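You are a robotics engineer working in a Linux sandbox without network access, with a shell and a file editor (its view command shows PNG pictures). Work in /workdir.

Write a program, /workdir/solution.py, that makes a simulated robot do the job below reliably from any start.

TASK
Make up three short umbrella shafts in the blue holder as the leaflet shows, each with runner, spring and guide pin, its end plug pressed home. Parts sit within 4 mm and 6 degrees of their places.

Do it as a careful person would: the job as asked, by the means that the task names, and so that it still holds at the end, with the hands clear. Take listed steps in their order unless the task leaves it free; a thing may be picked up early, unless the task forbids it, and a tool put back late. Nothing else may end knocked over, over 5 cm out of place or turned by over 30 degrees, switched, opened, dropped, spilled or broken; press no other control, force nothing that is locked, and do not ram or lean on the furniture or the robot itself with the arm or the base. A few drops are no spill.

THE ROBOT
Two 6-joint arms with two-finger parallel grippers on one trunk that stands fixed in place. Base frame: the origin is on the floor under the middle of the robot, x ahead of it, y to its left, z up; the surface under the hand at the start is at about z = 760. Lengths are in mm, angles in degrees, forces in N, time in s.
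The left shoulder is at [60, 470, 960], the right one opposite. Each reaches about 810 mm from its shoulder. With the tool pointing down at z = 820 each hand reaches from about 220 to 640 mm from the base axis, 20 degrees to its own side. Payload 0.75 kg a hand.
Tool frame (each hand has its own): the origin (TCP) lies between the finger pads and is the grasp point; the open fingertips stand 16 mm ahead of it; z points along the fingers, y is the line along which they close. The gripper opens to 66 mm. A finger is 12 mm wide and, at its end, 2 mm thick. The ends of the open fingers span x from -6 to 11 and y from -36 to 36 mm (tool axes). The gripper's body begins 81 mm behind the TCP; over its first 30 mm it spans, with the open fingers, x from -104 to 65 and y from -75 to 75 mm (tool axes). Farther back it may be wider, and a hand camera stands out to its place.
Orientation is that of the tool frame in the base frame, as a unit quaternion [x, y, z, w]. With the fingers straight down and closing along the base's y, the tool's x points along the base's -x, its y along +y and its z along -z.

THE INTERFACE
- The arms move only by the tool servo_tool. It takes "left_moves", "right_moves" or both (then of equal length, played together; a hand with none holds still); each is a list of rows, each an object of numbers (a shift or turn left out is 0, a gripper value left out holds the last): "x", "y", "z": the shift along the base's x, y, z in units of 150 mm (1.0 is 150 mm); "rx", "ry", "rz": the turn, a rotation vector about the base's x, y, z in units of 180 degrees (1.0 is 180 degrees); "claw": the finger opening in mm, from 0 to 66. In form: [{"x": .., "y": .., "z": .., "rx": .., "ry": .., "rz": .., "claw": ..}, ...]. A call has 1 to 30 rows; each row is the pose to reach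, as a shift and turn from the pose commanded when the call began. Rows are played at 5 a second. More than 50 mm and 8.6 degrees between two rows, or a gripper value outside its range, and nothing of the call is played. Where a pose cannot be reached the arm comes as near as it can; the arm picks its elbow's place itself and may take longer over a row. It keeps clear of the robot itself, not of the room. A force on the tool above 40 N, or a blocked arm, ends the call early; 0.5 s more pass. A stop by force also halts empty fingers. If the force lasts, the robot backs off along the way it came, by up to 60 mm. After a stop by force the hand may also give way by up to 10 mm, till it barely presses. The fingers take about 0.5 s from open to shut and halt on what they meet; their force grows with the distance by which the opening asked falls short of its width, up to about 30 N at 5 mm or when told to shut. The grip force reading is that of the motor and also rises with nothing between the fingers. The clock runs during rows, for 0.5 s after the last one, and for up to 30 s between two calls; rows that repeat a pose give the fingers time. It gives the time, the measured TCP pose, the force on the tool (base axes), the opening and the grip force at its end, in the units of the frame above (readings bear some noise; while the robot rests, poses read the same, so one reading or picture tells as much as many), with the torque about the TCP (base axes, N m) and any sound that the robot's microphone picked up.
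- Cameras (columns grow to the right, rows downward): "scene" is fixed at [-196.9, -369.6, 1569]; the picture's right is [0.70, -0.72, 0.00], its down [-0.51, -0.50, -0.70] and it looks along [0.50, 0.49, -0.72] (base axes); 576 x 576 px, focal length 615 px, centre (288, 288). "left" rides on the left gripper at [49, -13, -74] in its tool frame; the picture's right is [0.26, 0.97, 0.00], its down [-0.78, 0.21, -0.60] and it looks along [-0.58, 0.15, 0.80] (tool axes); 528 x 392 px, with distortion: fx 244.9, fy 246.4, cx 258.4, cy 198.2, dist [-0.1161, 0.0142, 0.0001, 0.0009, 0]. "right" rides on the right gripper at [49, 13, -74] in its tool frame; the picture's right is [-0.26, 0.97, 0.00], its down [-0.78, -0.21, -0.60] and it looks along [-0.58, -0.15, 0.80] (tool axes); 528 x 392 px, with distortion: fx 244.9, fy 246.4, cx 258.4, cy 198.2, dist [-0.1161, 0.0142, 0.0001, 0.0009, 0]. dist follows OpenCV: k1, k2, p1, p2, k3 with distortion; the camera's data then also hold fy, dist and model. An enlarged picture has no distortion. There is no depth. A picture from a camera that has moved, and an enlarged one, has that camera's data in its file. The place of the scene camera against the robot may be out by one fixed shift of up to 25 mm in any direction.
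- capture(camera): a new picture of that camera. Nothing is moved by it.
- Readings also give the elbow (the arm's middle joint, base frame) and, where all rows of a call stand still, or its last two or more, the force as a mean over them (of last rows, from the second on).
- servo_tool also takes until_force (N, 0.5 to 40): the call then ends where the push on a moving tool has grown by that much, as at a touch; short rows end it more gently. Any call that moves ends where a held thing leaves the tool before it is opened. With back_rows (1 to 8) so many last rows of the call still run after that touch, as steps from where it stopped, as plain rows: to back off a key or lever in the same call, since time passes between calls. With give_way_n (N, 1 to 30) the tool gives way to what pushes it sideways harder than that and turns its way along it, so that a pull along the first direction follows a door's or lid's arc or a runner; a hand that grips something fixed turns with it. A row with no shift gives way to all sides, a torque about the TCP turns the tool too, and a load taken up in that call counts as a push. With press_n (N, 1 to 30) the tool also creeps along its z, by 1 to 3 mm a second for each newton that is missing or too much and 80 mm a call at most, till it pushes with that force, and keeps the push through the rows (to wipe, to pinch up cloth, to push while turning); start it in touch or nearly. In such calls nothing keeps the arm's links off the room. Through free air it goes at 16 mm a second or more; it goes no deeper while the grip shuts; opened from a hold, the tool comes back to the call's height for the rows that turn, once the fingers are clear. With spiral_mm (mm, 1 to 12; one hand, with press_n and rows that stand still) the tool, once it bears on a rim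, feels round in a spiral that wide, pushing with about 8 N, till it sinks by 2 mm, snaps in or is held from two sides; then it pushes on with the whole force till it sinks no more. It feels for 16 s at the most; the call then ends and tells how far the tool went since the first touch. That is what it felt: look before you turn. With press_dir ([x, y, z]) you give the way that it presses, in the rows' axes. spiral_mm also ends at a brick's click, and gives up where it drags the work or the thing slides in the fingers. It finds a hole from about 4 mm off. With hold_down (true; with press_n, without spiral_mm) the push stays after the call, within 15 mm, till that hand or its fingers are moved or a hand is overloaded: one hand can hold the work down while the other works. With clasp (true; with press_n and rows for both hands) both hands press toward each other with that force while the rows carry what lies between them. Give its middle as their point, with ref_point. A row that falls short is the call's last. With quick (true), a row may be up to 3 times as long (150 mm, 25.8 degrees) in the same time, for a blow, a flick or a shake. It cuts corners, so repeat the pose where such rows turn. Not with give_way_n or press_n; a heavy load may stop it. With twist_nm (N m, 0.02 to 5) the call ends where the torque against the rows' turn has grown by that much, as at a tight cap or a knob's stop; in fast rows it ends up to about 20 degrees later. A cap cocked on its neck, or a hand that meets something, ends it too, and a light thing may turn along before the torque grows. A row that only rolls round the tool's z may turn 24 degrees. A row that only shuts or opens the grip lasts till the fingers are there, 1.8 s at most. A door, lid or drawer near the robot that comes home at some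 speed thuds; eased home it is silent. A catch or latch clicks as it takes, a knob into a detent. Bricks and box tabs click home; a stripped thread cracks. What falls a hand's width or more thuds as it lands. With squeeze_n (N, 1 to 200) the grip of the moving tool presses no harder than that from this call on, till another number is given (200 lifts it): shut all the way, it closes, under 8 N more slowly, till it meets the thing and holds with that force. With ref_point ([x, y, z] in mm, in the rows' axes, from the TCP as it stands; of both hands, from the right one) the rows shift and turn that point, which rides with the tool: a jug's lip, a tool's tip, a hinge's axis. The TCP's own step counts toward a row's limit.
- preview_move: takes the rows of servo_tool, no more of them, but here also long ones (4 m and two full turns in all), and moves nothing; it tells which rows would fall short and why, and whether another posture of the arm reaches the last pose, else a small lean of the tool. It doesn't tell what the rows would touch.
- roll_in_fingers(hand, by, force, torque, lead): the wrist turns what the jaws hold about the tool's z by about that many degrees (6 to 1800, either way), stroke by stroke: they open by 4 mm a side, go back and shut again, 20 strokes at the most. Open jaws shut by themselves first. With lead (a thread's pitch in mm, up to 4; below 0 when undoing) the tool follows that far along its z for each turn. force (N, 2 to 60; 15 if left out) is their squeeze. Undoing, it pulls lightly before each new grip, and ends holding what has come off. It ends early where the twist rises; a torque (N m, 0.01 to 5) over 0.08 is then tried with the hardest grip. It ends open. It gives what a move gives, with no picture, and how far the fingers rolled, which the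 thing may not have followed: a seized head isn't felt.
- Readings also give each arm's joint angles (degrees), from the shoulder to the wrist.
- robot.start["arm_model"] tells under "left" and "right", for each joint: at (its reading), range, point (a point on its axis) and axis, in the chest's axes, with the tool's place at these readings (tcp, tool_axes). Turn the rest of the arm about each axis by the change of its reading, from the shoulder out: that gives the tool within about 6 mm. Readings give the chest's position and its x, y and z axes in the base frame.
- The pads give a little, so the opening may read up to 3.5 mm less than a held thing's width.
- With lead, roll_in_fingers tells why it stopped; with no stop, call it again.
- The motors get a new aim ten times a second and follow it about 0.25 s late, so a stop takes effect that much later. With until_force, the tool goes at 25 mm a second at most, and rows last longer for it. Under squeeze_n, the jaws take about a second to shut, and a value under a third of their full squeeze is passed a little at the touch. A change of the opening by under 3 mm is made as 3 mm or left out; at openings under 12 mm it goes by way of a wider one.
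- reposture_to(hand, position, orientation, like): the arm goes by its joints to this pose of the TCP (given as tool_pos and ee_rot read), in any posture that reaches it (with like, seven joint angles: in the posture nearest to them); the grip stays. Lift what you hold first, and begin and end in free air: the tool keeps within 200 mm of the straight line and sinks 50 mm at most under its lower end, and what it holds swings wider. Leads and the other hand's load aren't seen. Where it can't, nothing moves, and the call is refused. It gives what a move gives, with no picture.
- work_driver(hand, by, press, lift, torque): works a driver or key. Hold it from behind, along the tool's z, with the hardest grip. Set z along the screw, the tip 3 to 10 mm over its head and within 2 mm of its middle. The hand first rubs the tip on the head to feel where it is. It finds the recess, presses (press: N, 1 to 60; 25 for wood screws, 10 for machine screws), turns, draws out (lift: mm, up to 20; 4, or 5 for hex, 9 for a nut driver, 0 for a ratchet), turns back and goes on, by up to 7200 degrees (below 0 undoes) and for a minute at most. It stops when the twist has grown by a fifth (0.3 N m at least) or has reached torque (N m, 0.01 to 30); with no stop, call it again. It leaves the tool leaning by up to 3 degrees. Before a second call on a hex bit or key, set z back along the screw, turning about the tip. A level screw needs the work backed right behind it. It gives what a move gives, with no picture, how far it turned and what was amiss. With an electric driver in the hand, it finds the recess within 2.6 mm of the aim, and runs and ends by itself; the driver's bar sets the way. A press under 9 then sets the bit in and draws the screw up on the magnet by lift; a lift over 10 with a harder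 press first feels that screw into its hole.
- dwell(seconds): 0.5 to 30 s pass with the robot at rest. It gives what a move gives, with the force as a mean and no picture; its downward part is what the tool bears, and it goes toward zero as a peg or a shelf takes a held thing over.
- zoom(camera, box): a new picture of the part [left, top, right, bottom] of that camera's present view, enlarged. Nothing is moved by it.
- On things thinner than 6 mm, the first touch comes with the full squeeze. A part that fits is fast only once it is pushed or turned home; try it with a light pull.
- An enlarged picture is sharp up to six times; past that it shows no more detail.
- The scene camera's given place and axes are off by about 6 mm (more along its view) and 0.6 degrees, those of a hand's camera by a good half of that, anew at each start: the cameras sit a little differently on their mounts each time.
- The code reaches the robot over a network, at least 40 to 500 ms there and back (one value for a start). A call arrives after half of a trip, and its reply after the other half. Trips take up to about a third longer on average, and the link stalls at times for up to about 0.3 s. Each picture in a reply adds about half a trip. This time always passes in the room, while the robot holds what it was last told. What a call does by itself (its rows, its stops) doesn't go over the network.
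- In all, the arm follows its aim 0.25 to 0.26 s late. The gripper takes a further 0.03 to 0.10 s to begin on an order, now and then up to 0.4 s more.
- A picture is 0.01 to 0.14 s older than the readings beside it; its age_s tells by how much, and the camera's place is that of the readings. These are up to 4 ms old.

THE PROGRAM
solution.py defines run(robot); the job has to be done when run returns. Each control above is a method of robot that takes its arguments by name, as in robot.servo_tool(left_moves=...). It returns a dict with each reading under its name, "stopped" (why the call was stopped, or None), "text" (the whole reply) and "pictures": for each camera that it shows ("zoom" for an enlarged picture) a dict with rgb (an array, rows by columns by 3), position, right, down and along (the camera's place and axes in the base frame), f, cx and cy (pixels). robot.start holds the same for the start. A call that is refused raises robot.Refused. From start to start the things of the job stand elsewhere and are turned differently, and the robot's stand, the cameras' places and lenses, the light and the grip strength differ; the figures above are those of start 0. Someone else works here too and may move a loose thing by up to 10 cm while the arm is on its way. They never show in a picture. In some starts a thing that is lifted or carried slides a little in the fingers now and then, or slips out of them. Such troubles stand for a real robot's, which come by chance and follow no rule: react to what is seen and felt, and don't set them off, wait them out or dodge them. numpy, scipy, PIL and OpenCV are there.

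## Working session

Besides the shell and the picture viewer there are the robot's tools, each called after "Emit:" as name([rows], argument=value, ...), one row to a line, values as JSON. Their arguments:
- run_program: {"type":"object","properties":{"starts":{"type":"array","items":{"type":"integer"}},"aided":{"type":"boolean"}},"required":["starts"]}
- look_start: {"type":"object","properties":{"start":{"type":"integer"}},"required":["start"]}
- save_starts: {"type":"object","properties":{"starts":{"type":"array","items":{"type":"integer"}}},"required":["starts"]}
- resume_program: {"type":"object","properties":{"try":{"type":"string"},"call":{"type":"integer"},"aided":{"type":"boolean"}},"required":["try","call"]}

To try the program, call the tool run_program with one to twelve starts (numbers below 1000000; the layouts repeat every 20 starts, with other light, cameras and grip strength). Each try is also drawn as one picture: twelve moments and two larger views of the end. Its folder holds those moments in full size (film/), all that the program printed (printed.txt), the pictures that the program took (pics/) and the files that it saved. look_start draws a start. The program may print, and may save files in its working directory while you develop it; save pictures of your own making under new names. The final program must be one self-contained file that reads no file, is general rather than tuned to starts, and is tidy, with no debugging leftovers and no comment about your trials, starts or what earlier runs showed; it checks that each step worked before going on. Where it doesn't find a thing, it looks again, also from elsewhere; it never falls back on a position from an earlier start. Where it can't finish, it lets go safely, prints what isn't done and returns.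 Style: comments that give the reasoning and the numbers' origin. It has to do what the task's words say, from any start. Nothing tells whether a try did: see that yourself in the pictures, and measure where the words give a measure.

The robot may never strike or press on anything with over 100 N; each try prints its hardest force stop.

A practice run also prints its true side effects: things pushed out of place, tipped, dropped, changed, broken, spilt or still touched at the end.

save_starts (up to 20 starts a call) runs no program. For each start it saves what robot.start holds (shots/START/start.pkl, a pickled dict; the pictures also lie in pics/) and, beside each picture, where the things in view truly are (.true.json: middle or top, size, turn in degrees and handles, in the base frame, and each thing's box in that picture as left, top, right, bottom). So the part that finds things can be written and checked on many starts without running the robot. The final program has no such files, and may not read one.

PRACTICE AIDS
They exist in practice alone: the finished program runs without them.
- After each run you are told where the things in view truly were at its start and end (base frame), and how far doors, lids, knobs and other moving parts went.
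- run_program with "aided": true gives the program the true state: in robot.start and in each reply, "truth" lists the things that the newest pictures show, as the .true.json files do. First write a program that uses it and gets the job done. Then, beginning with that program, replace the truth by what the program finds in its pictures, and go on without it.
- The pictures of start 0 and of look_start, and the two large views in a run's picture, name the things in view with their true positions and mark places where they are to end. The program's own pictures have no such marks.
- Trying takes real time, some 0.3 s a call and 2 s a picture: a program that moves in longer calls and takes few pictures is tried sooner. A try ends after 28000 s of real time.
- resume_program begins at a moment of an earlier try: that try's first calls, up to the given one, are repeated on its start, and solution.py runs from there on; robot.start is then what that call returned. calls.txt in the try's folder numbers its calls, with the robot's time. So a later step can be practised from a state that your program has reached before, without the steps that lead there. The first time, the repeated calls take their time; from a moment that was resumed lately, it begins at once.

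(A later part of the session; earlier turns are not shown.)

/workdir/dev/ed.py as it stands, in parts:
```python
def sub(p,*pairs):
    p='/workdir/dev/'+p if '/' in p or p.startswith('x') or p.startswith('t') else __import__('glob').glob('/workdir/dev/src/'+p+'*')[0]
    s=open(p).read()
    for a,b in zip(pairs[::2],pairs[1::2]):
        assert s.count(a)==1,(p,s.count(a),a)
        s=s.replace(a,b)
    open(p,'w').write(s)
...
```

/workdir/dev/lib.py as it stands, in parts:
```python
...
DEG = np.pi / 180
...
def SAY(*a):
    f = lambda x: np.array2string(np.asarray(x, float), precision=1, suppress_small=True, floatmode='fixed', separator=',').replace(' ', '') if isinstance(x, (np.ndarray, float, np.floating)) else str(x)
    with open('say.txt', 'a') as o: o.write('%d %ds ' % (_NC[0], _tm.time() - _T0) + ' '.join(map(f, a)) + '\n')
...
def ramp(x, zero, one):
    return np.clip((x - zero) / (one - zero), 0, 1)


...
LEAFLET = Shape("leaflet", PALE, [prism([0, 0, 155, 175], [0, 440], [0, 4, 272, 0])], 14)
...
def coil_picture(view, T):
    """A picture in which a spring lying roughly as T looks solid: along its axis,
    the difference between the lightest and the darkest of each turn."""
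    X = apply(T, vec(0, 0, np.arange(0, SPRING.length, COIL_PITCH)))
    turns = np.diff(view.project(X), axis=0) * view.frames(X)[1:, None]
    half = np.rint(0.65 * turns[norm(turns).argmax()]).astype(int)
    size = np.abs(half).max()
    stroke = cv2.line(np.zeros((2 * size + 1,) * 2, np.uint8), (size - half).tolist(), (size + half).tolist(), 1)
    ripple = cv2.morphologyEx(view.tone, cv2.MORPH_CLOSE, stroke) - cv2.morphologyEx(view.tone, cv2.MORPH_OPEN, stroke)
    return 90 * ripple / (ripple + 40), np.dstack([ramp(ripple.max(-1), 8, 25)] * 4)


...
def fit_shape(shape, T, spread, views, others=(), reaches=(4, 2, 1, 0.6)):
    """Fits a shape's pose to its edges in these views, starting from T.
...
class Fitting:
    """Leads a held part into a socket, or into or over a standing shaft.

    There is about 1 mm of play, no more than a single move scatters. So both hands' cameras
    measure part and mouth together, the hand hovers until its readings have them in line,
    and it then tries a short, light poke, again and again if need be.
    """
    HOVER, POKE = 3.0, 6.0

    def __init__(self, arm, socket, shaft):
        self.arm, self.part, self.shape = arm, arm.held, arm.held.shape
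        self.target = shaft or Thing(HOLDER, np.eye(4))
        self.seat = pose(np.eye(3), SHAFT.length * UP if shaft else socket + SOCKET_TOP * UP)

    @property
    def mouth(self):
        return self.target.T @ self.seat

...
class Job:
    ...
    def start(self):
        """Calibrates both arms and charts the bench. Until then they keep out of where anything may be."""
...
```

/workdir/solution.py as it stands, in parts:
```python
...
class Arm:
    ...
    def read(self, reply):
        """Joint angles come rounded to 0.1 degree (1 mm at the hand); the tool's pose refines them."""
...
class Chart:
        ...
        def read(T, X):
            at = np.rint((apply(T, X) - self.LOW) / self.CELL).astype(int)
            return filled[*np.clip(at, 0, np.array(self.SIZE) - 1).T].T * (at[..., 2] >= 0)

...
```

```bash
cd /workdir/dev && cat src/70_job.py x5.py devlog.py build.py ed.py; cat off.py sv.py t7.py t9.py
```

```text
# --------------------------------------------------------------------- the job
# Middles of the patches of bench, 170 x 240 mm each, in which parts are looked for.
TILES = [(-105, 230), (-110, 20), (30, 20), (-10, -190), (-105, -220)]
OUTER_TILES = [(-100, -100), (-100, 130), (100, 60), (-100, 340), (-80, -340)]
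AWKWARD = 2.6    # a part whose best grasp costs more than this may be better laid out afresh first


class Job:
    def __init__(self, robot):
        self.things = [Thing(HOLDER, np.eye(4))]
        self.arms = left, right = [Worker(robot, side, self.things) for side in ("left", "right")]
        left.other, right.other = right, left
        self.fitted = [{} for _ in SOCKETS]    # for each socket, its parts by their shape
        self.missed = np.zeros(3)              # where a part was last missed

    def keep_out(self, *solids):
        self.things.append(Thing(Shape("keep-out", None, solids, 15), np.eye(4)))
        return self.things[-1]

    def loose(self, shape):
        return [t for t in self.things if t.shape is shape and all(t is not parts.get(shape) for parts in self.fitted)]

    def start(self):
        """Calibrates both arms and charts the bench. Until then they keep out of where anything may be."""
        left, right = self.arms
        leaflet = Thing(LEAFLET, pose(np.eye(3), [-45, 115, 0]))
        self.things.append(leaflet)
        unknown = self.keep_out(box([-180, 40], [-400, 330], [0, 35]), box([-20, 50], [-290, -140], [0, 56]))
        self.keep_out(box([60, 400], [-600, -10], [0, 48]))    # the pile of umbrellas behind the holder
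        for arm in self.arms:
            arm.sweep(arm.parked[0])
        calibrate(right)
        right.park()
        left.shoulder = left.shoulder + right.chain.errors[:3]
        left.chain = Chain(left.shoulder)
        calibrate(left)
        LOGFRAME(left, right)  # DEV
        # The robot keeps its hands off its own platform, up to 110 mm ahead of the shoulders and as far below them.
        a, b = left.chain.base[:3, 3], right.chain.base[:3, 3]
        self.keep_out(box([40, 110], [-600, 600], [-200, -108])).T = pose(rot(swing([0, 1, 0], a - b)), (a + b) / 2)

        views = [view for tile in TILES for view in self.photograph(tile)]
        chart = Chart(views, [])
        score, T = chart.best_match(LEAFLET, NEUTRAL)
        if score > 0.3:
            leaflet.T = fit_shape(LEAFLET, T, [4, 8, 0.1, 1e-3, 1e-3, 0.03], views, reaches=(10, 6, 3, 1.5)).T
        chart.drop_wide_patches()
        seen = self.things[:2]
        for thing in seen:
            chart.erase(thing, 1)
        for shape in LOOKS:
            parts = find_parts(chart, views, shape, 3, seen)
            parts += [rack_under(parts)] if shape in RACKS and parts else []
            for part in parts:
                chart.erase(part, 5 if part.shape is shape else 3)
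            seen += parts
        score, T = chart.best_match(PLUG_BLOCK, WOODEN)
        self.things += seen[2:] + [Thing(PLUG_BLOCK, T)] * int(score > 0.35)
        self.things.remove(unknown)

    def nearest_arm(self, place):
        """The leaflet is in the left arm's way to the back."""
        return self.arms[0 if place[1] > (40 if place[0] > 0 else 0) else 1]

    def photograph(self, tile):
        """Three views of a patch of the bench, from different sides."""
        arm = self.nearest_arm(tile)
        points = vec(*grid(tile[0] + np.linspace(-85, 85, 3), tile[1] + np.linspace(-120, 120, 4), [20]))
        middle, views = points.mean(0), []
        arm.other.park()
        for _ in range(3):
            q, eye = arm.viewpoints(points, (250, 380), (46, 88), count=8000, share=0.9, subject=self.things)
            sight = unit(eye - middle)
            cost = arm.travel(q) / 1000 + norm(eye - middle) / 300 + np.arccos(sight[:, 2]) * (1 if views else 3)
            cost -= 3 * np.min([norm(sight - unit(view.T[:3, 3] - middle)) for view in views], 0, initial=0.55)
            arm.go_best(q, cost, 25)
            views.append(View(arm, points))
            LOG(kind='tag', view=views[-1].id, tag='survey')  # DEV
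        return views

    def mouth(self, shape, k):
        return SOCKETS[k] + UP * (SOCKET_TOP if shape is SHAFT else PLATE_TOP + SHAFT.length)

    def with_shafts(self):
        """The things on the bench, and the shafts as they will stand."""
        return self.things + [Thing(SHAFT, pose(np.eye(3), s + PLATE_TOP * UP)) for s in SOCKETS]

    def search(self, shape):
        """Looks for a part that has been moved, has fallen or was not found, first near where it was missed."""
        near = np.clip(self.missed[:2], [-110, -300], [60, 300])
        for tile in [near] + 2 * sorted(TILES + OUTER_TILES, key=lambda tile: norm(tile - near)):
            with contextlib.suppress(NoWay):
                views = self.photograph(tile)
                known = [thing for thing in self.things if thing.shape.name != "keep-out"]
                chart = Chart(views, [])
                chart.drop_wide_patches()
                for thing in known:
                    chart.erase(thing, 4 if thing.shape in GRIPS else 1)
                for part in find_parts(chart, views, shape, 2, known):
                    if locate(views[0].arm, part) and all(norm(part.middle - t.middle) > 8 for t in known if t.shape in GRIPS):
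                        SAY('found', shape.name, part.middle, part.T[:3, 2])  # DEV
                        return self.things.append(part)
        raise Missing(f"a {shape.name} is nowhere to be seen")

    def forget(self, part, place):
        self.things.remove(part)
        self.missed = place

    def present(self, part, k, obstacles, arm):
        """Has a close look at a part and, if it lies awkwardly for socket k, lays it out afresh. Gives its grasp."""
        mouth, later = self.mouth(part.shape, k), self.with_shafts()
        for _ in range(4):
            arm.other.park()
            if not locate(arm, part):
                self.forget(part, part.middle)
                raise Trouble(f"a {part.shape.name} is not where it was last seen")
            grasp = best_of(direct_grasp(hand, part, mouth, obstacles) for hand in self.arms)
            SAY('present', part.shape.name, k, part.middle, part.T[:3, 2], grasp.cost, grasp.arm and grasp.arm.side)  # DEV
            if grasp.cost < AWKWARD:
                return grasp
            good = holds(GRIPS[part.shape], 36 * DEG)[0]
            taker = best_of(placing(hand, part, good, mouth, later) for hand in self.arms).arm
            shift = best_of(shifting_grasp(hand, part, taker, later) for hand in self.arms)
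            SAY('  shift', shift.cost)  # DEV
            if grasp.cost < shift.cost + 1.5:    # handling it twice has its risks too
                return grasp
            if np.isfinite(shift.cost):
                arm = shift.arm
                pick(shift)
                set_down(arm, taker, later)
        raise Trouble(f"no good hold of a {part.shape.name} was found")

    def prepare(self):
        """Lays out runners and plugs that lie awkwardly, while no shaft stands in the way."""
        for shape in (RUNNER, PLUG):
            done = []

            def step():
                self.complete(shape)
                later = [t for t in self.with_shafts() if shape is RUNNER or t.shape is not RUNNER]
                for part in self.loose(shape):
                    if part not in done:
                        done.append(part)
                        if all(direct_grasp(arm, part, self.mouth(shape, 1), later).cost > AWKWARD for arm in self.arms):
                            self.present(part, 1, later, self.nearest_arm(part.middle))

            self.persist(step)

    def complete(self, shape):
        """Sees to it that the places of all parts of this kind are known."""
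        while len(self.loose(shape)) < sum(shape not in parts for parts in self.fitted):
            self.search(shape)

    def fetch(self, shape, k):
        """Picks up the handiest part for socket k, and gives the arm that holds it."""
        self.complete(shape)
        parts = RNG.permutation(self.loose(shape))
        rough = best_of(direct_grasp(arm, part, self.mouth(shape, k), self.things) for part in parts for arm in self.arms)
        part, arm = (rough.part, rough.arm) if np.isfinite(rough.cost) else (parts[0], self.nearest_arm(parts[0].middle))
        grasp = self.present(part, k, self.things, arm)
        pick(grasp)
        return grasp.arm

    def fit(self, shape, k):
        arm = self.fetch(shape, k)
        part, fitting = arm.held, Fitting(arm, SOCKETS[k], self.fitted[k].get(SHAFT))
        fitting.approach()
        try:
            fitting.enter()
            fitting.push() if shape is PLUG else fitting.lead()
        except Trouble:
            fitting.withdraw()
            raise
        fitting.leave()
        for hand in self.arms: LOG(kind='tag', tag='after '+shape.name, view=View(hand, apply(fitting.mouth, vec(*grid([-25, 25], [-25, 25], [-110 if shape is RUNNER else -25, 30])))).id)  # DEV
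        self.fitted[k][shape] = part
        if shape is SHAFT:
            part.T = pose(np.eye(3), SOCKETS[k] + PLATE_TOP * UP)
        if shape in (SPRING, PIN):
            self.things.remove(part)
        if shape in (SPRING, PIN) or (shape is RUNNER and k == 1):
            arm.other.park()
            m = fitting.mouth[:3, 3]
            q, eye = arm.viewpoints(m + circle(8, 4), (125, 190), (74, 88), 8000, subject=[fitting.target])
            with contextlib.suppress(NoWay):
                arm.go_best(q, norm(eye - m) / 200 + arm.travel(q) / 1500)
                LOG(kind='tag', tag='peek '+shape.name, view=View(arm, m + circle(12, 4)).id, T=fitting.target.T)

    def empty_hands(self):
        for arm in self.arms:
            if arm.held:
                arm.grip(0)
                if gripping(arm):
                    arm.other.park()
                    set_down(arm, arm, self.things)
                else:
                    self.forget(arm.held, arm.T[:3, 3])
                    arm.held = None

    def persist(self, step, *arguments):
        """Takes a step, again and again from its beginning if something goes wrong."""
        for attempts_left in reversed(range(8)):
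            try:
                self.empty_hands()
                SAVE(self)  # DEV
                return step(*arguments)
            except Trouble as trouble:
                SAY('TROUBLE', trouble)  # DEV
                if isinstance(trouble, Missing) or not attempts_left:
                    raise
                print(f"Trying again: {trouble}.")


def run(robot):
    import traceback
    LOG(kind='start', start={k: v for k, v in robot.start.items() if k != 'pictures'})
    job = Job(robot); job.start(); SAY('started')
    try:
        job.prepare()
        for shape in GRIPS:
            for k in range(3):
                job.persist(job.fit, shape, k)
    except Exception as e:
        SAY(traceback.format_exc()); print('END', _NC[0], repr(e))
# DEV logging
import pickle as _pk, time as _tm
_LOGF = [None]; _NV = [0]
def LOG(**k):
    if _LOGF[0] is None: _LOGF[0] = open('log.pkl', 'wb')
    _pk.dump(k, _LOGF[0]); _LOGF[0].flush()
def LOGVIEW(v):
    v.id = _NV[0]; _NV[0] += 1; _NC[0] += 1
    p = dict(v.picture); p['rgb'] = cv2.imencode('.png', p['rgb'])[1].tobytes()
    LOG(kind='view', id=v.id, side=v.arm.side, q=v.q, opening=v.opening, tool=v.tool, T=v.T, picture=p, camera=v.arm.camera,
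        other=(v.arm.other.T, v.arm.other.opening, v.arm.other.q), errors=v.arm.chain.errors, mount=v.arm.mount)


def LOGMOVE(a, start, path, steps, reply, touching):
    _NC[0] += 1
    for l in reply['text'].splitlines():
        if any(k in l for k in ('sound', 'hear', 'thud', 'click', 'left the')): print('SOUND', _NC[0], l)
    LOG(kind='move', side=a.side, start=start, path=path, rows=steps, q=a.q, reply=reply, aim=a.aim, lag=a.lag.copy(), touching=touching, T=a.T, want=a.chain.tool(path[-1]), claw=a.claw, hold=a.hold, call=_NC[0])
_NC = [0]


_T0 = _tm.time()
def SAY(*a):
    f = lambda x: np.array2string(np.asarray(x, float), precision=1, suppress_small=True, floatmode='fixed', separator=',').replace(' ', '') if isinstance(x, (np.ndarray, float, np.floating)) else str(x)
    with open('say.txt', 'a') as o: o.write('%d %ds ' % (_NC[0], _tm.time() - _T0) + ' '.join(map(f, a)) + '\n')
def LOGFRAME(L, R):
    a, b = L.chain.base[:3, 3], R.chain.base[:3, 3]
    Rz = turn(2, np.arctan2(-(a - b)[0], (a - b)[1])); LOG(kind='frame', W=pose(Rz, ((a + b) / 2) * [1, 1, 0] - Rz @ [60, 0, 760]))
def SAVE(job):
    parts = list(job.things) + [p for f in job.fitted for p in f.values() if p not in job.things]
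    LOG(kind='state', call=_NC[0], nv=_NV[0], n=len(job.things), things=[(t.shape.name, [s.corners for s in t.shape.solids], t.T) for t in parts],
        fitted=[[parts.index(p) for p in f.values()] for f in job.fitted],
        arms=[dict({k: v for k, v in a.__dict__.items() if k in ('mount', 'shoulder', 'lag', 'lag_cover', 'aim', 'claw', 'hold', 'q', 'opening')}, errors=a.chain.errors,
                   lens={k: v for k, v in a.lens.items() if k != 'rgb'}, held=parts.index(a.held) if a.held else None) for a in job.arms])


def SHARES(fit): return '/'.join('%d' % (100 * h.mean()) if len(h) else '-' for h in fit.hits)
def LOGFIT(what, part, views, fit, others):
    near = [o for o in others if not isinstance(o, Thing) or (o.shape.name != 'keep-out' and o.away(part.middle) < 150)]
    LOG(kind='fit', what=what, name=part.shape.name, views=[v.id for v in views], cams=[v.T for v in views], before=part.T, T=fit.T, share=fit.share, shares=SHARES(fit), shifts=fit.shifts, info=fit.info,
        others=[[(s.corners, o.T) for s in o.shape.solids] if isinstance(o, Thing) else [(s.corners, T) for s, T in o.bodies(o.q)] for o in near], sides=[getattr(o, 'side', None) for o in near])


import glob,sys,re
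# build.py final | dev [extra files]
files=sorted(glob.glob('/workdir/dev/src/*.py'))
parts=[open(f).read() for f in files]
lib=parts[0]+open('/workdir/dev/devlog.py').read()+''.join(parts[1:])
open('/workdir/dev/lib.py','w').write(lib)
if len(sys.argv)>1:
    if sys.argv[1]=='final':
        s=''.join(l for l in ''.join(parts).splitlines(True) if '# DEV' not in l).rstrip()+'\n'
    else: s=lib+''.join(open(f).read() for f in sys.argv[2:])
    compile(s,'solution.py','exec'); open('/workdir/solution.py','w').write(s)
def sub(p,*pairs):
    p='/workdir/dev/'+p if '/' in p or p.startswith('x') or p.startswith('t') else __import__('glob').glob('/workdir/dev/src/'+p+'*')[0]
    s=open(p).read()
    for a,b in zip(pairs[::2],pairs[1::2]):
        assert s.count(a)==1,(p,s.count(a),a)
        s=s.replace(a,b)
    open(p,'w').write(s)
def cut(p,a,b,new):
    p=__import__('glob').glob('/workdir/dev/src/'+p+'*')[0]; s=open(p).read()
    assert s.count(a)==1,(p,s.count(a),a)
    i=s.index(a); j=s.index(b,i+1) if b else len(s)
    open(p,'w').write(s[:i]+new+s[j:])
import os; os.environ['OMP_NUM_THREADS']=os.environ['OPENBLAS_NUM_THREADS']='1'
import subprocess,sys; subprocess.run([sys.executable,'/workdir/dev/build.py'],check=True)
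import lib, pickle, glob, types, time, json
from lib import *
from PIL import Image
lib.LOG=lambda **k:None
np.set_printoptions(precision=2,suppress=True,linewidth=220)
def rundir(r): return glob.glob(f'/workdir/runs/{int(r):03d}_*')[0]
def load(r):
    out=[]
    with open(rundir(r)+'/log.pkl','rb') as f:
        while True:
            try: out.append(pickle.load(f))
            except EOFError: return out
LENS={h:p for h,p in pickle.load(open('/workdir/shots/0/start.pkl','rb'))['pictures'].items()}
def mkview(e):
    v=View.__new__(View); v.arm=types.SimpleNamespace(camera=e['camera'],side=e['side'],lens=LENS[e['side']]); v.q=e['q']; v.opening=e['opening']; v.tool=e['tool']; v.T=e['T']; v.id=e['id']; v.e=e
    p=dict(e['picture']); p['rgb']=cv2.imdecode(np.frombuffer(p['rgb'],np.uint8),1); v.load(p); return v
def views(L): return [e for e in L if e['kind']=='view']
def canvas(v,k=1,gamma=1):
    im=v.picture['rgb']
    if gamma!=1: im=(255*(im/255.)**gamma).astype(np.uint8)
    im=cv2.resize(im,None,fx=k,fy=k,interpolation=cv2.INTER_CUBIC); cv2.putText(im,str(v.id),(4,16),0,.5,(255,255,0),1); return im
def dots(im,v,X,col=(0,255,0),r=0):
    k=im.shape[1]/v.size[0]
    for u in (v.project(np.asarray(X,float))+.5)*k-.5:
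        if np.abs(u).max()<5000: cv2.circle(im,tuple(np.round(u).astype(int).tolist()),r,col,-1)
    return im
def outline(im,v,shape,T,col=(0,255,0),r=0):
    X=apply(T,shape.edges(apply(inv(T),[v.T[:3,3]])[0])[0]); return dots(im,v,X[v.shows(X)],col,r)
def mont(ims,n,name='/tmp/a.png'):
    h=max(i.shape[0] for i in ims);w=max(i.shape[1] for i in ims)
    M=np.zeros((h*((len(ims)+n-1)//n),w*min(n,len(ims)),3),np.uint8)
    for k,i in enumerate(ims):
        if i.ndim==2: i=np.repeat(np.clip(i*255,0,255).astype(np.uint8)[...,None],3,2)
        M[k//n*h:k//n*h+i.shape[0],k%n*w:k%n*w+i.shape[1]]=i
    Image.fromarray(M).save(name)
def rundir(r):
    r=str(r).split('_'); return sorted(glob.glob(f'/workdir/runs/{int(r[0]):03d}_start'+(r[1] if len(r)>1 else '*')))[0]
def tagged(L,*tags):
    V={e['id']:e for e in views(L)}; return [mkview(V[e['view']]) for e in L if e['kind']=='tag' and e['tag'] in tags]
def small(im,k): return cv2.resize(im,None,fx=k,fy=k,interpolation=cv2.INTER_AREA)
def rect(v,T,ax,val,ur,vr,k,step=10,gamma=.6):
    """rectify on plane axis ax=val of frame T; u,v = the remaining axes"""
    o=[i for i in range(3) if i!=ax]
    us=np.arange(ur[0]*k,ur[1]*k,np.sign(ur[1]-ur[0]))/k; vs=np.arange(vr[0]*k,vr[1]*k,np.sign(vr[1]-vr[0]))/k
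    X=np.zeros((len(vs),len(us),3)); X[...,ax]=val; X[...,o[0]]=us; X[...,o[1]]=vs[:,None]
    X=X@T[:3,:3].T+T[:3,3]
    im=sample(v.picture['rgb'].astype(np.float32),v.project(X))*v.frames(X)[...,None]; im=(255*(im/255)**gamma).astype(np.uint8).copy()
    for i,u in enumerate(us):
        if abs(u/step-round(u/step))<1e-6: im[::4,i]=(0,255,255) if u else (255,0,0); cv2.putText(im,'%g'%u,(i-8,12),0,.35,(255,255,0),1)
    for i,u in enumerate(vs):
        if abs(u/step-round(u/step))<1e-6: im[i,::4]=(0,255,255) if u else (255,0,0); cv2.putText(im,'%g'%u,(0,i+3),0,.35,(255,255,0),1)
    return im
SURV=['14_20','14_21','14_22','7_3','14_24','14_25','14_26','14_27','14_28','14_30','14_31','7_12']
def truth(L):
    W=[e for e in L if e['kind']=='frame'][0]['W']; return [(t['name'] if 'name' in t else t,apply(W,[t['centre']])[0]) for t in L[0]['start']['truth']]
def offarms(L,things):
    A=[]
    for side in ('left','right'):
        a=Worker.__new__(Worker); c=[e for e in L if e['kind']=='calib' and e['side']==side][-1]; v=[e for e in views(L) if e['side']==side][-1]
        a.side=side; a.sign=1 if side=='right' else -1; a.chain=Chain(c['shoulder'],c['errors']); a.mount=v['mount']; a.lens=LENS[side]; a.things=things; a.held=a.hold=None; a.opening=66; a.q=np.radians([a.sign*15,-20,105,0,70,0]); A.append(a)
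    A[0].other,A[1].other=A[::-1]; return A
SHAPES=[HOLDER,LEAFLET,SHAFT,RUNNER,SPRING,PIN,PLUG,PLUG_BLOCK]+list(RACKS.values())
def offthings(r): return [Thing([s for s in SHAPES if s.name==n and np.allclose(s.corners,c,atol=1.5)][0],T) for n,c,T in pickle.load(open(f'/tmp/things_{r}.pkl','rb'))]
# sv.py run ids... : montage of views with the fitted outlines ; options: k=scale n=cols raw
from off import *
L=load(sys.argv[1]); opt=dict(a.split('=') for a in sys.argv[2:] if '=' in a); ids=[]
for a in sys.argv[2:]:
    if '=' in a: continue
    ids+=list(range(int(a.split('-')[0]),int(a.split('-')[-1])+1))
V={e['id']:e for e in views(L)}; ims=[]; S={s.name:s for s in SHAPES}
for i in ids:
    v=mkview(V[i]); im=canvas(v,float(opt.get('k',.75)),float(opt.get('g',.7)))
    if 'raw' not in opt:
      for e in L:
        if e['kind']=='fit' and i in e['views'] and e['name'] in S: outline(im,v,S[e['name']],e['T'],(255,0,255) if e['what']=='target' else (0,255,0))
    ims.append(im)
mont(ims,int(opt.get('n',4)))
from off import *
for r in sys.argv[1:] or SURV:
    L=load(r); V=tagged(L,'survey'); t=time.time(); c=Chart(V,[]); tr=truth(L); last={}
    lib.LOG=lambda **k:last.update(k)
    s,T=c.best_match(LEAFLET,NEUTRAL); print(r,'leaflet %.2f'%s,T[:2,3].round(),'%.1f'%(np.arctan2(T[1,0],T[0,0])/DEG),end=' ')
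    T,_,s=fit_shape(LEAFLET,T,[4,8,.1,.001,.001,.03],V,reaches=(10,6,3,1.5)); print('-> %.2f'%s,T[:2,3].round(),'%.1f'%(np.arctan2(T[1,0],T[0,0])/DEG),end=' ')
    things=[Thing(HOLDER,np.eye(4)),Thing(LEAFLET,T)]
    c.drop_wide_patches()
    for th in things: c.erase(th,1)
    s,T=c.best_match(PLUG_BLOCK,WOODEN); print('block %.2f'%s,T[:2,3].round()); off=None
    F=c.filled; mont([cv2.resize(np.dstack([F[k,...,z]*(F[k,...,z]>0)*255 for k in (SOOTY,BRIGHT)]+[(F[0,...,z]<0)*90]).astype(np.uint8),None,fx=2,fy=2,interpolation=0) for z in (0,4,25)],1)
    for shape in LOOKS:
        P=find_parts(c,V,shape,3,things); print('  ',shape.name[-4:],end=':')
        for p in P: c.erase(p,5)
        D=np.array([min((p.middle-x for nm,x in tr if shape.name in nm and 'wood' not in nm),key=norm) for p in P])
        if off is None: off=np.median(D,0)
        print(' '.join('%d/%d'%(100*m[0],100*m[1]) for m,_ in last['found']),'e',norm(D-off).round().astype(int),end='')
        things+=P
        for m,T in last['found']:
            if not any(p.T is T for p in P) and 2*m[0]+m[1]>1.3: print('\nFALSE',r,shape.name,np.round(m,2),T[:3,3].round(),T[:3,2])
        if shape in RACKS: things.append(rack_under(P)); c.erase(things[-1],3)
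    s,T=c.best_match(PLUG_BLOCK,WOODEN); print(' block %.2f'%s,T[:2,3].round(),'%.0fs'%(time.time()-t)); things.append(Thing(PLUG_BLOCK,T))
    pickle.dump([(th.shape.name,th.shape.corners,th.T) for th in things],open(f'/tmp/things_{r}.pkl','wb'))
from off import *
E=[e for e in load(sys.argv[1]) if e['kind']=='grasp' or e['kind']=='fit' and e['what'] in ('locate','last')]
for e in E[-int(sys.argv[2]):]:
    if e['kind']=='grasp': print(e['name'],e['off'][:3],e['off'][3:]/DEG,e['opening'],'slant %.0f'%slant_of(e['hold']))
    else: print('   ',e['views'],e['what'],e['name'],'%.2f'%e['share'],e['T'][:3,3],e['T'][:3,2],(e['T']-e['before'])[:3,3])
```

```bash
cd /workdir/dev && python3 - <<'E'
from ed import *
sub('35',"np.dstack([ramp(ripple.max(-1), 8, 25)] * 4)","ramp(ripple.max(-1), 8, 25)")
sub('60',"    HOVER, POKE = 3.0, 6.0\n","    HOVER, POKE = 3.0, 6.0\n    TOLERANCE = np.r_[0.45, 0.45, 1.8, 1.5 * DEG, 1.5 * DEG, 8 * DEG]\n")
sub('x5.py',"    job = Job(robot); job.start(); SAY('started')\n    try:\n","    try:\n        job = Job(robot); job.start(); SAY('started')\n")
sub('t7.py',"T,_,s=fit_shape(LEAFLET,T,[4,8,.1,.001,.001,.03],V,reaches=(10,6,3,1.5));","f=fit_shape(LEAFLET,T,[4,8,.1,.001,.001,.03],V,reaches=(10,6,3,1.5)); T,s=f.T,f.share;")
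E
(python3 t7.py 18_20 18_21 18_23 18_24 > /tmp/o1.txt 2>&1 &) ; sleep 2; python3 t7.py 18_25 18_28 18_30 18_31 > /tmp/o2.txt 2>&1; sleep 5; cat /tmp/o1.txt /tmp/o2.txt
```

```text
18_20 leaflet 0.88 [-34. 135.] -5.6 -> 0.84 [-35. 135.] -5.8 block 0.72 [-141.    0.]
   haft:63/73 62/80 57/89 47/58 40/52 e [1 1 0]
FALSE 18_20 shaft [0.47 0.59] [-139.  318.   14.] [-0.06 -1.    0.01]

FALSE 18_20 shaft [0.4  0.53] [-100.  318.    5.] [-0.06 -1.    0.01]
   nner:78/92 78/97 78/93 62/32 50/32 e [2 3 4]
FALSE 18_20 runner [0.63 0.33] [ 73. -24.   4.] [ 0.45 -0.85  0.27]

FALSE 18_20 runner [0.51 0.33] [ 92. -65.   4.] [-0.19  0.09  0.98]
   plug:75/89 72/83 71/87 40/50 e [2 3 4]
FALSE 18_20 end plug [0.4 0.5] [17. 80.  4.] [-0.16  0.58  0.8 ]
    pin:72/70 71/60 68/64 45/34 43/74 e [5 5 6]
FALSE 18_20 guide pin [0.43 0.74] [ 23.  79. -19.] [-0.37  0.08  0.92]
   ring:75/54 74/49 73/57 e [6 6 6] block 0.72 [-141.    0.] 13s
18_21 leaflet 0.64 [-14. 144.] -0.1 -> 0.90 [-14. 144.] 0.0 block 0.57 [-142.   -3.]
   haft:74/84 68/76 67/80 e [2 0 1]   nner:81/95 80/97 79/94 59/26 47/23 e [2 4 4]
FALSE 18_21 runner [0.6  0.27] [ 82. -40.   2.] [-0.23 -0.37  0.9 ]
   plug:71/87 56/51 46/50 36/45 42/66 e [ 3  6 78]
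FALSE 18_21 end plug [0.46 0.5 ] [-67.   5.  -5.] [-0.26  0.17  0.95]
    pin:74/61 74/58 70/59 45/55 e [6 6 6]
FALSE 18_21 guide pin [0.46 0.55] [  7. -61.  42.] [-0.17  0.09 -0.98]
   ring:66/47 65/55 66/49 e [5 4 4] block 0.57 [-142.   -3.] 16s
18_23 leaflet 0.89 [-12. 144.] 0.0 -> 0.93 [-13. 146.] -0.0 block 0.55 [-143.   -0.]
   haft:72/81 64/78 56/79 42/55 e [0 0 1]
FALSE 18_23 shaft [0.43 0.55] [-106.  333.    6.] [ 0.05 -1.    0.01]
   nner:75/94 68/89 66/62 58/42 58/38 e [1 1 3]
FALSE 18_23 runner [0.59 0.42] [ 95. -60.  -3.] [ 0.02 -0.34  0.94]

FALSE 18_23 runner [0.59 0.38] [ 90. -52.  11.] [-0.58  0.8  -0.15]
   plug:79/85 73/61 75/85 39/22 42/25 e [3 1 4]    pin:74/66 71/69 71/61 e [1 2 1]   ring:61/37 62/38 59/39 e [4 4 4] block 0.56 [-143.   -5.] 15s
18_24 leaflet 0.90 [-29. 143.] -2.7 -> 0.90 [-30. 145.] -2.7 block 0.47 [-125.    8.]
   haft:73/83 66/80 61/78 e [0 0 0]   nner:79/91 76/97 74/90 62/33 49/33 e [1 1 1]
FALSE 18_24 runner [0.62 0.33] [ 74. -24.   3.] [ 0.48 -0.85  0.23]

FALSE 18_24 runner [0.49 0.33] [ 81. -70.  12.] [0.5  0.14 0.86]
   plug:82/84 74/85 72/89 40/63 e [1 1 2]
FALSE 18_24 end plug [0.4  0.64] [  7. 103.   7.] [ 0.63 -0.75 -0.2 ]
    pin:75/60 72/52 66/54 45/25 49/59 e [4 3 3]
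FALSE 18_24 guide pin [0.49 0.6 ] [ 25. -31.   8.] [-0.04  1.   -0.05]
   ring:65/42 64/38 63/43 e [1 1 1] block 0.46 [-125.    5.] 17s
18_25 leaflet 0.87 [-21. 134.] -2.5 -> 0.87 [-22. 135.] -2.5 block 0.45 [-148.   65.]
   haft:71/82 63/77 59/73 47/44 e [0 1 0]
FALSE 18_25 shaft [0.48 0.45] [-143.  325.    9.] [-0.03 -1.    0.  ]
   nner:77/98 74/96 72/98 62/27 53/30 e [2 4 3]
FALSE 18_25 runner [0.62 0.27] [ 83. -26.   6.] [-0.28 -0.65  0.7 ]

FALSE 18_25 runner [0.54 0.31] [ 91. -51.  -1.] [-0.08 -0.18  0.98]
   plug:79/86 78/90 73/92 40/80 e [8 2 4]
FALSE 18_25 end plug [0.41 0.8 ] [16. 86. 21.] [ 0.07  0.34 -0.94]
    pin:72/58 69/60 68/65 51/39 e [4 4 4]
FALSE 18_25 guide pin [0.52 0.4 ] [26. 50.  2.] [-0.37  0.54  0.75]
   ring:68/60 65/59 65/62 e [7 5 5] block 0.45 [-148.   65.] 13s
18_28 leaflet 0.94 [-16. 130.] -0.1 -> 0.93 [-16. 132.] -0.4 block 0.61 [-150.   38.]
   haft:68/77 61/74 56/82 e [0 1 1]   nner:77/92 75/95 74/95 60/30 50/27 e [1 1 1]
FALSE 18_28 runner [0.6 0.3] [ 76. -46.  27.] [ 0.47  0.16 -0.87]
   plug:78/48 78/86 72/90 44/23 e [2 2 6]    pin:71/62 71/64 69/60 44/56 e [4 3 3]
FALSE 18_28 guide pin [0.44 0.56] [-14.  57.  -9.] [0.13 0.39 0.91]
   ring:76/55 76/57 73/70 e [1 2 2] block 0.62 [-150.   40.] 15s
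18_30 leaflet 0.85 [-13. 144.] 0.1 -> 0.92 [-14. 146.] -0.0 block 0.54 [-156.   -0.]
   haft:71/72 59/79 44/76 e [0 0 1]   nner:78/95 75/93 70/42 e [1 4 3]   plug:79/86 77/83 67/72 47/58 e [9 4 5]
FALSE 18_30 end plug [0.48 0.58] [10. 86. 25.] [ 0.31  0.22 -0.93]
    pin:72/57 70/58 69/54 53/53 e [6 5 5]
FALSE 18_30 guide pin [0.54 0.54] [23. 49. 12.] [-0.02  1.   -0.1 ]
   ring:55/30 52/32 50/34 e [5 4 4] block 0.54 [-156.   -2.] 15s
18_31 leaflet 0.91 [-16. 144.] -0.1 -> 0.82 [-15. 145.] 0.0 block 0.55 [-62.  97.]
   haft:67/76 61/81 47/44 e [ 0  1 17]   nner:76/97 73/91 65/79 54/36 55/22 e [3 1 5]
FALSE 18_31 runner [0.55 0.36] [ 80. -53.  36.] [ 0.24  0.28 -0.93]

FALSE 18_31 runner [0.55 0.22] [-139.  301.   51.] [ 0.29 -0.26 -0.92]
   plug:83/83 76/89 76/89 56/23 e [3 4 2]
FALSE 18_31 end plug [0.56 0.23] [ -8. 320.  11.] [-0.05  0.63  0.78]
    pin:76/63 76/66 77/69 57/28 e [6 6 6]
FALSE 18_31 guide pin [0.57 0.28] [-18. 318.  55.] [ 0.12  0.05 -0.99]
   ring:68/40 67/39 66/41 e [8 8 7] block 0.54 [-62.  96.] 17s
```

```bash
cd /workdir/dev && python3 build.py dev x5.py && python3 -m pyflakes ../solution.py 2>&1 | head; python3 - <<'E'
import ast,builtins
s=open('/workdir/solution.py').read(); t=ast.parse(s)
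names={n.id for n in ast.walk(t) if isinstance(n,ast.Name) and isinstance(n.ctx,ast.Load)}
defs={n.id for n in ast.walk(t) if isinstance(n,ast.Name) and not isinstance(n.ctx,ast.Load)}|{n.name for n in ast.walk(t) if isinstance(n,(ast.FunctionDef,ast.ClassDef,ast.ExceptHandler))}|{n.arg for n in ast.walk(t) if isinstance(n,ast.arg)}|{(a.asname or a.name) for n in ast.walk(t) if isinstance(n,(ast.Import,ast.ImportFrom)) for a in n.names}
print(names-defs-set(dir(builtins)))
E
```

```text
python3.13: No module named pyflakes
set()
```

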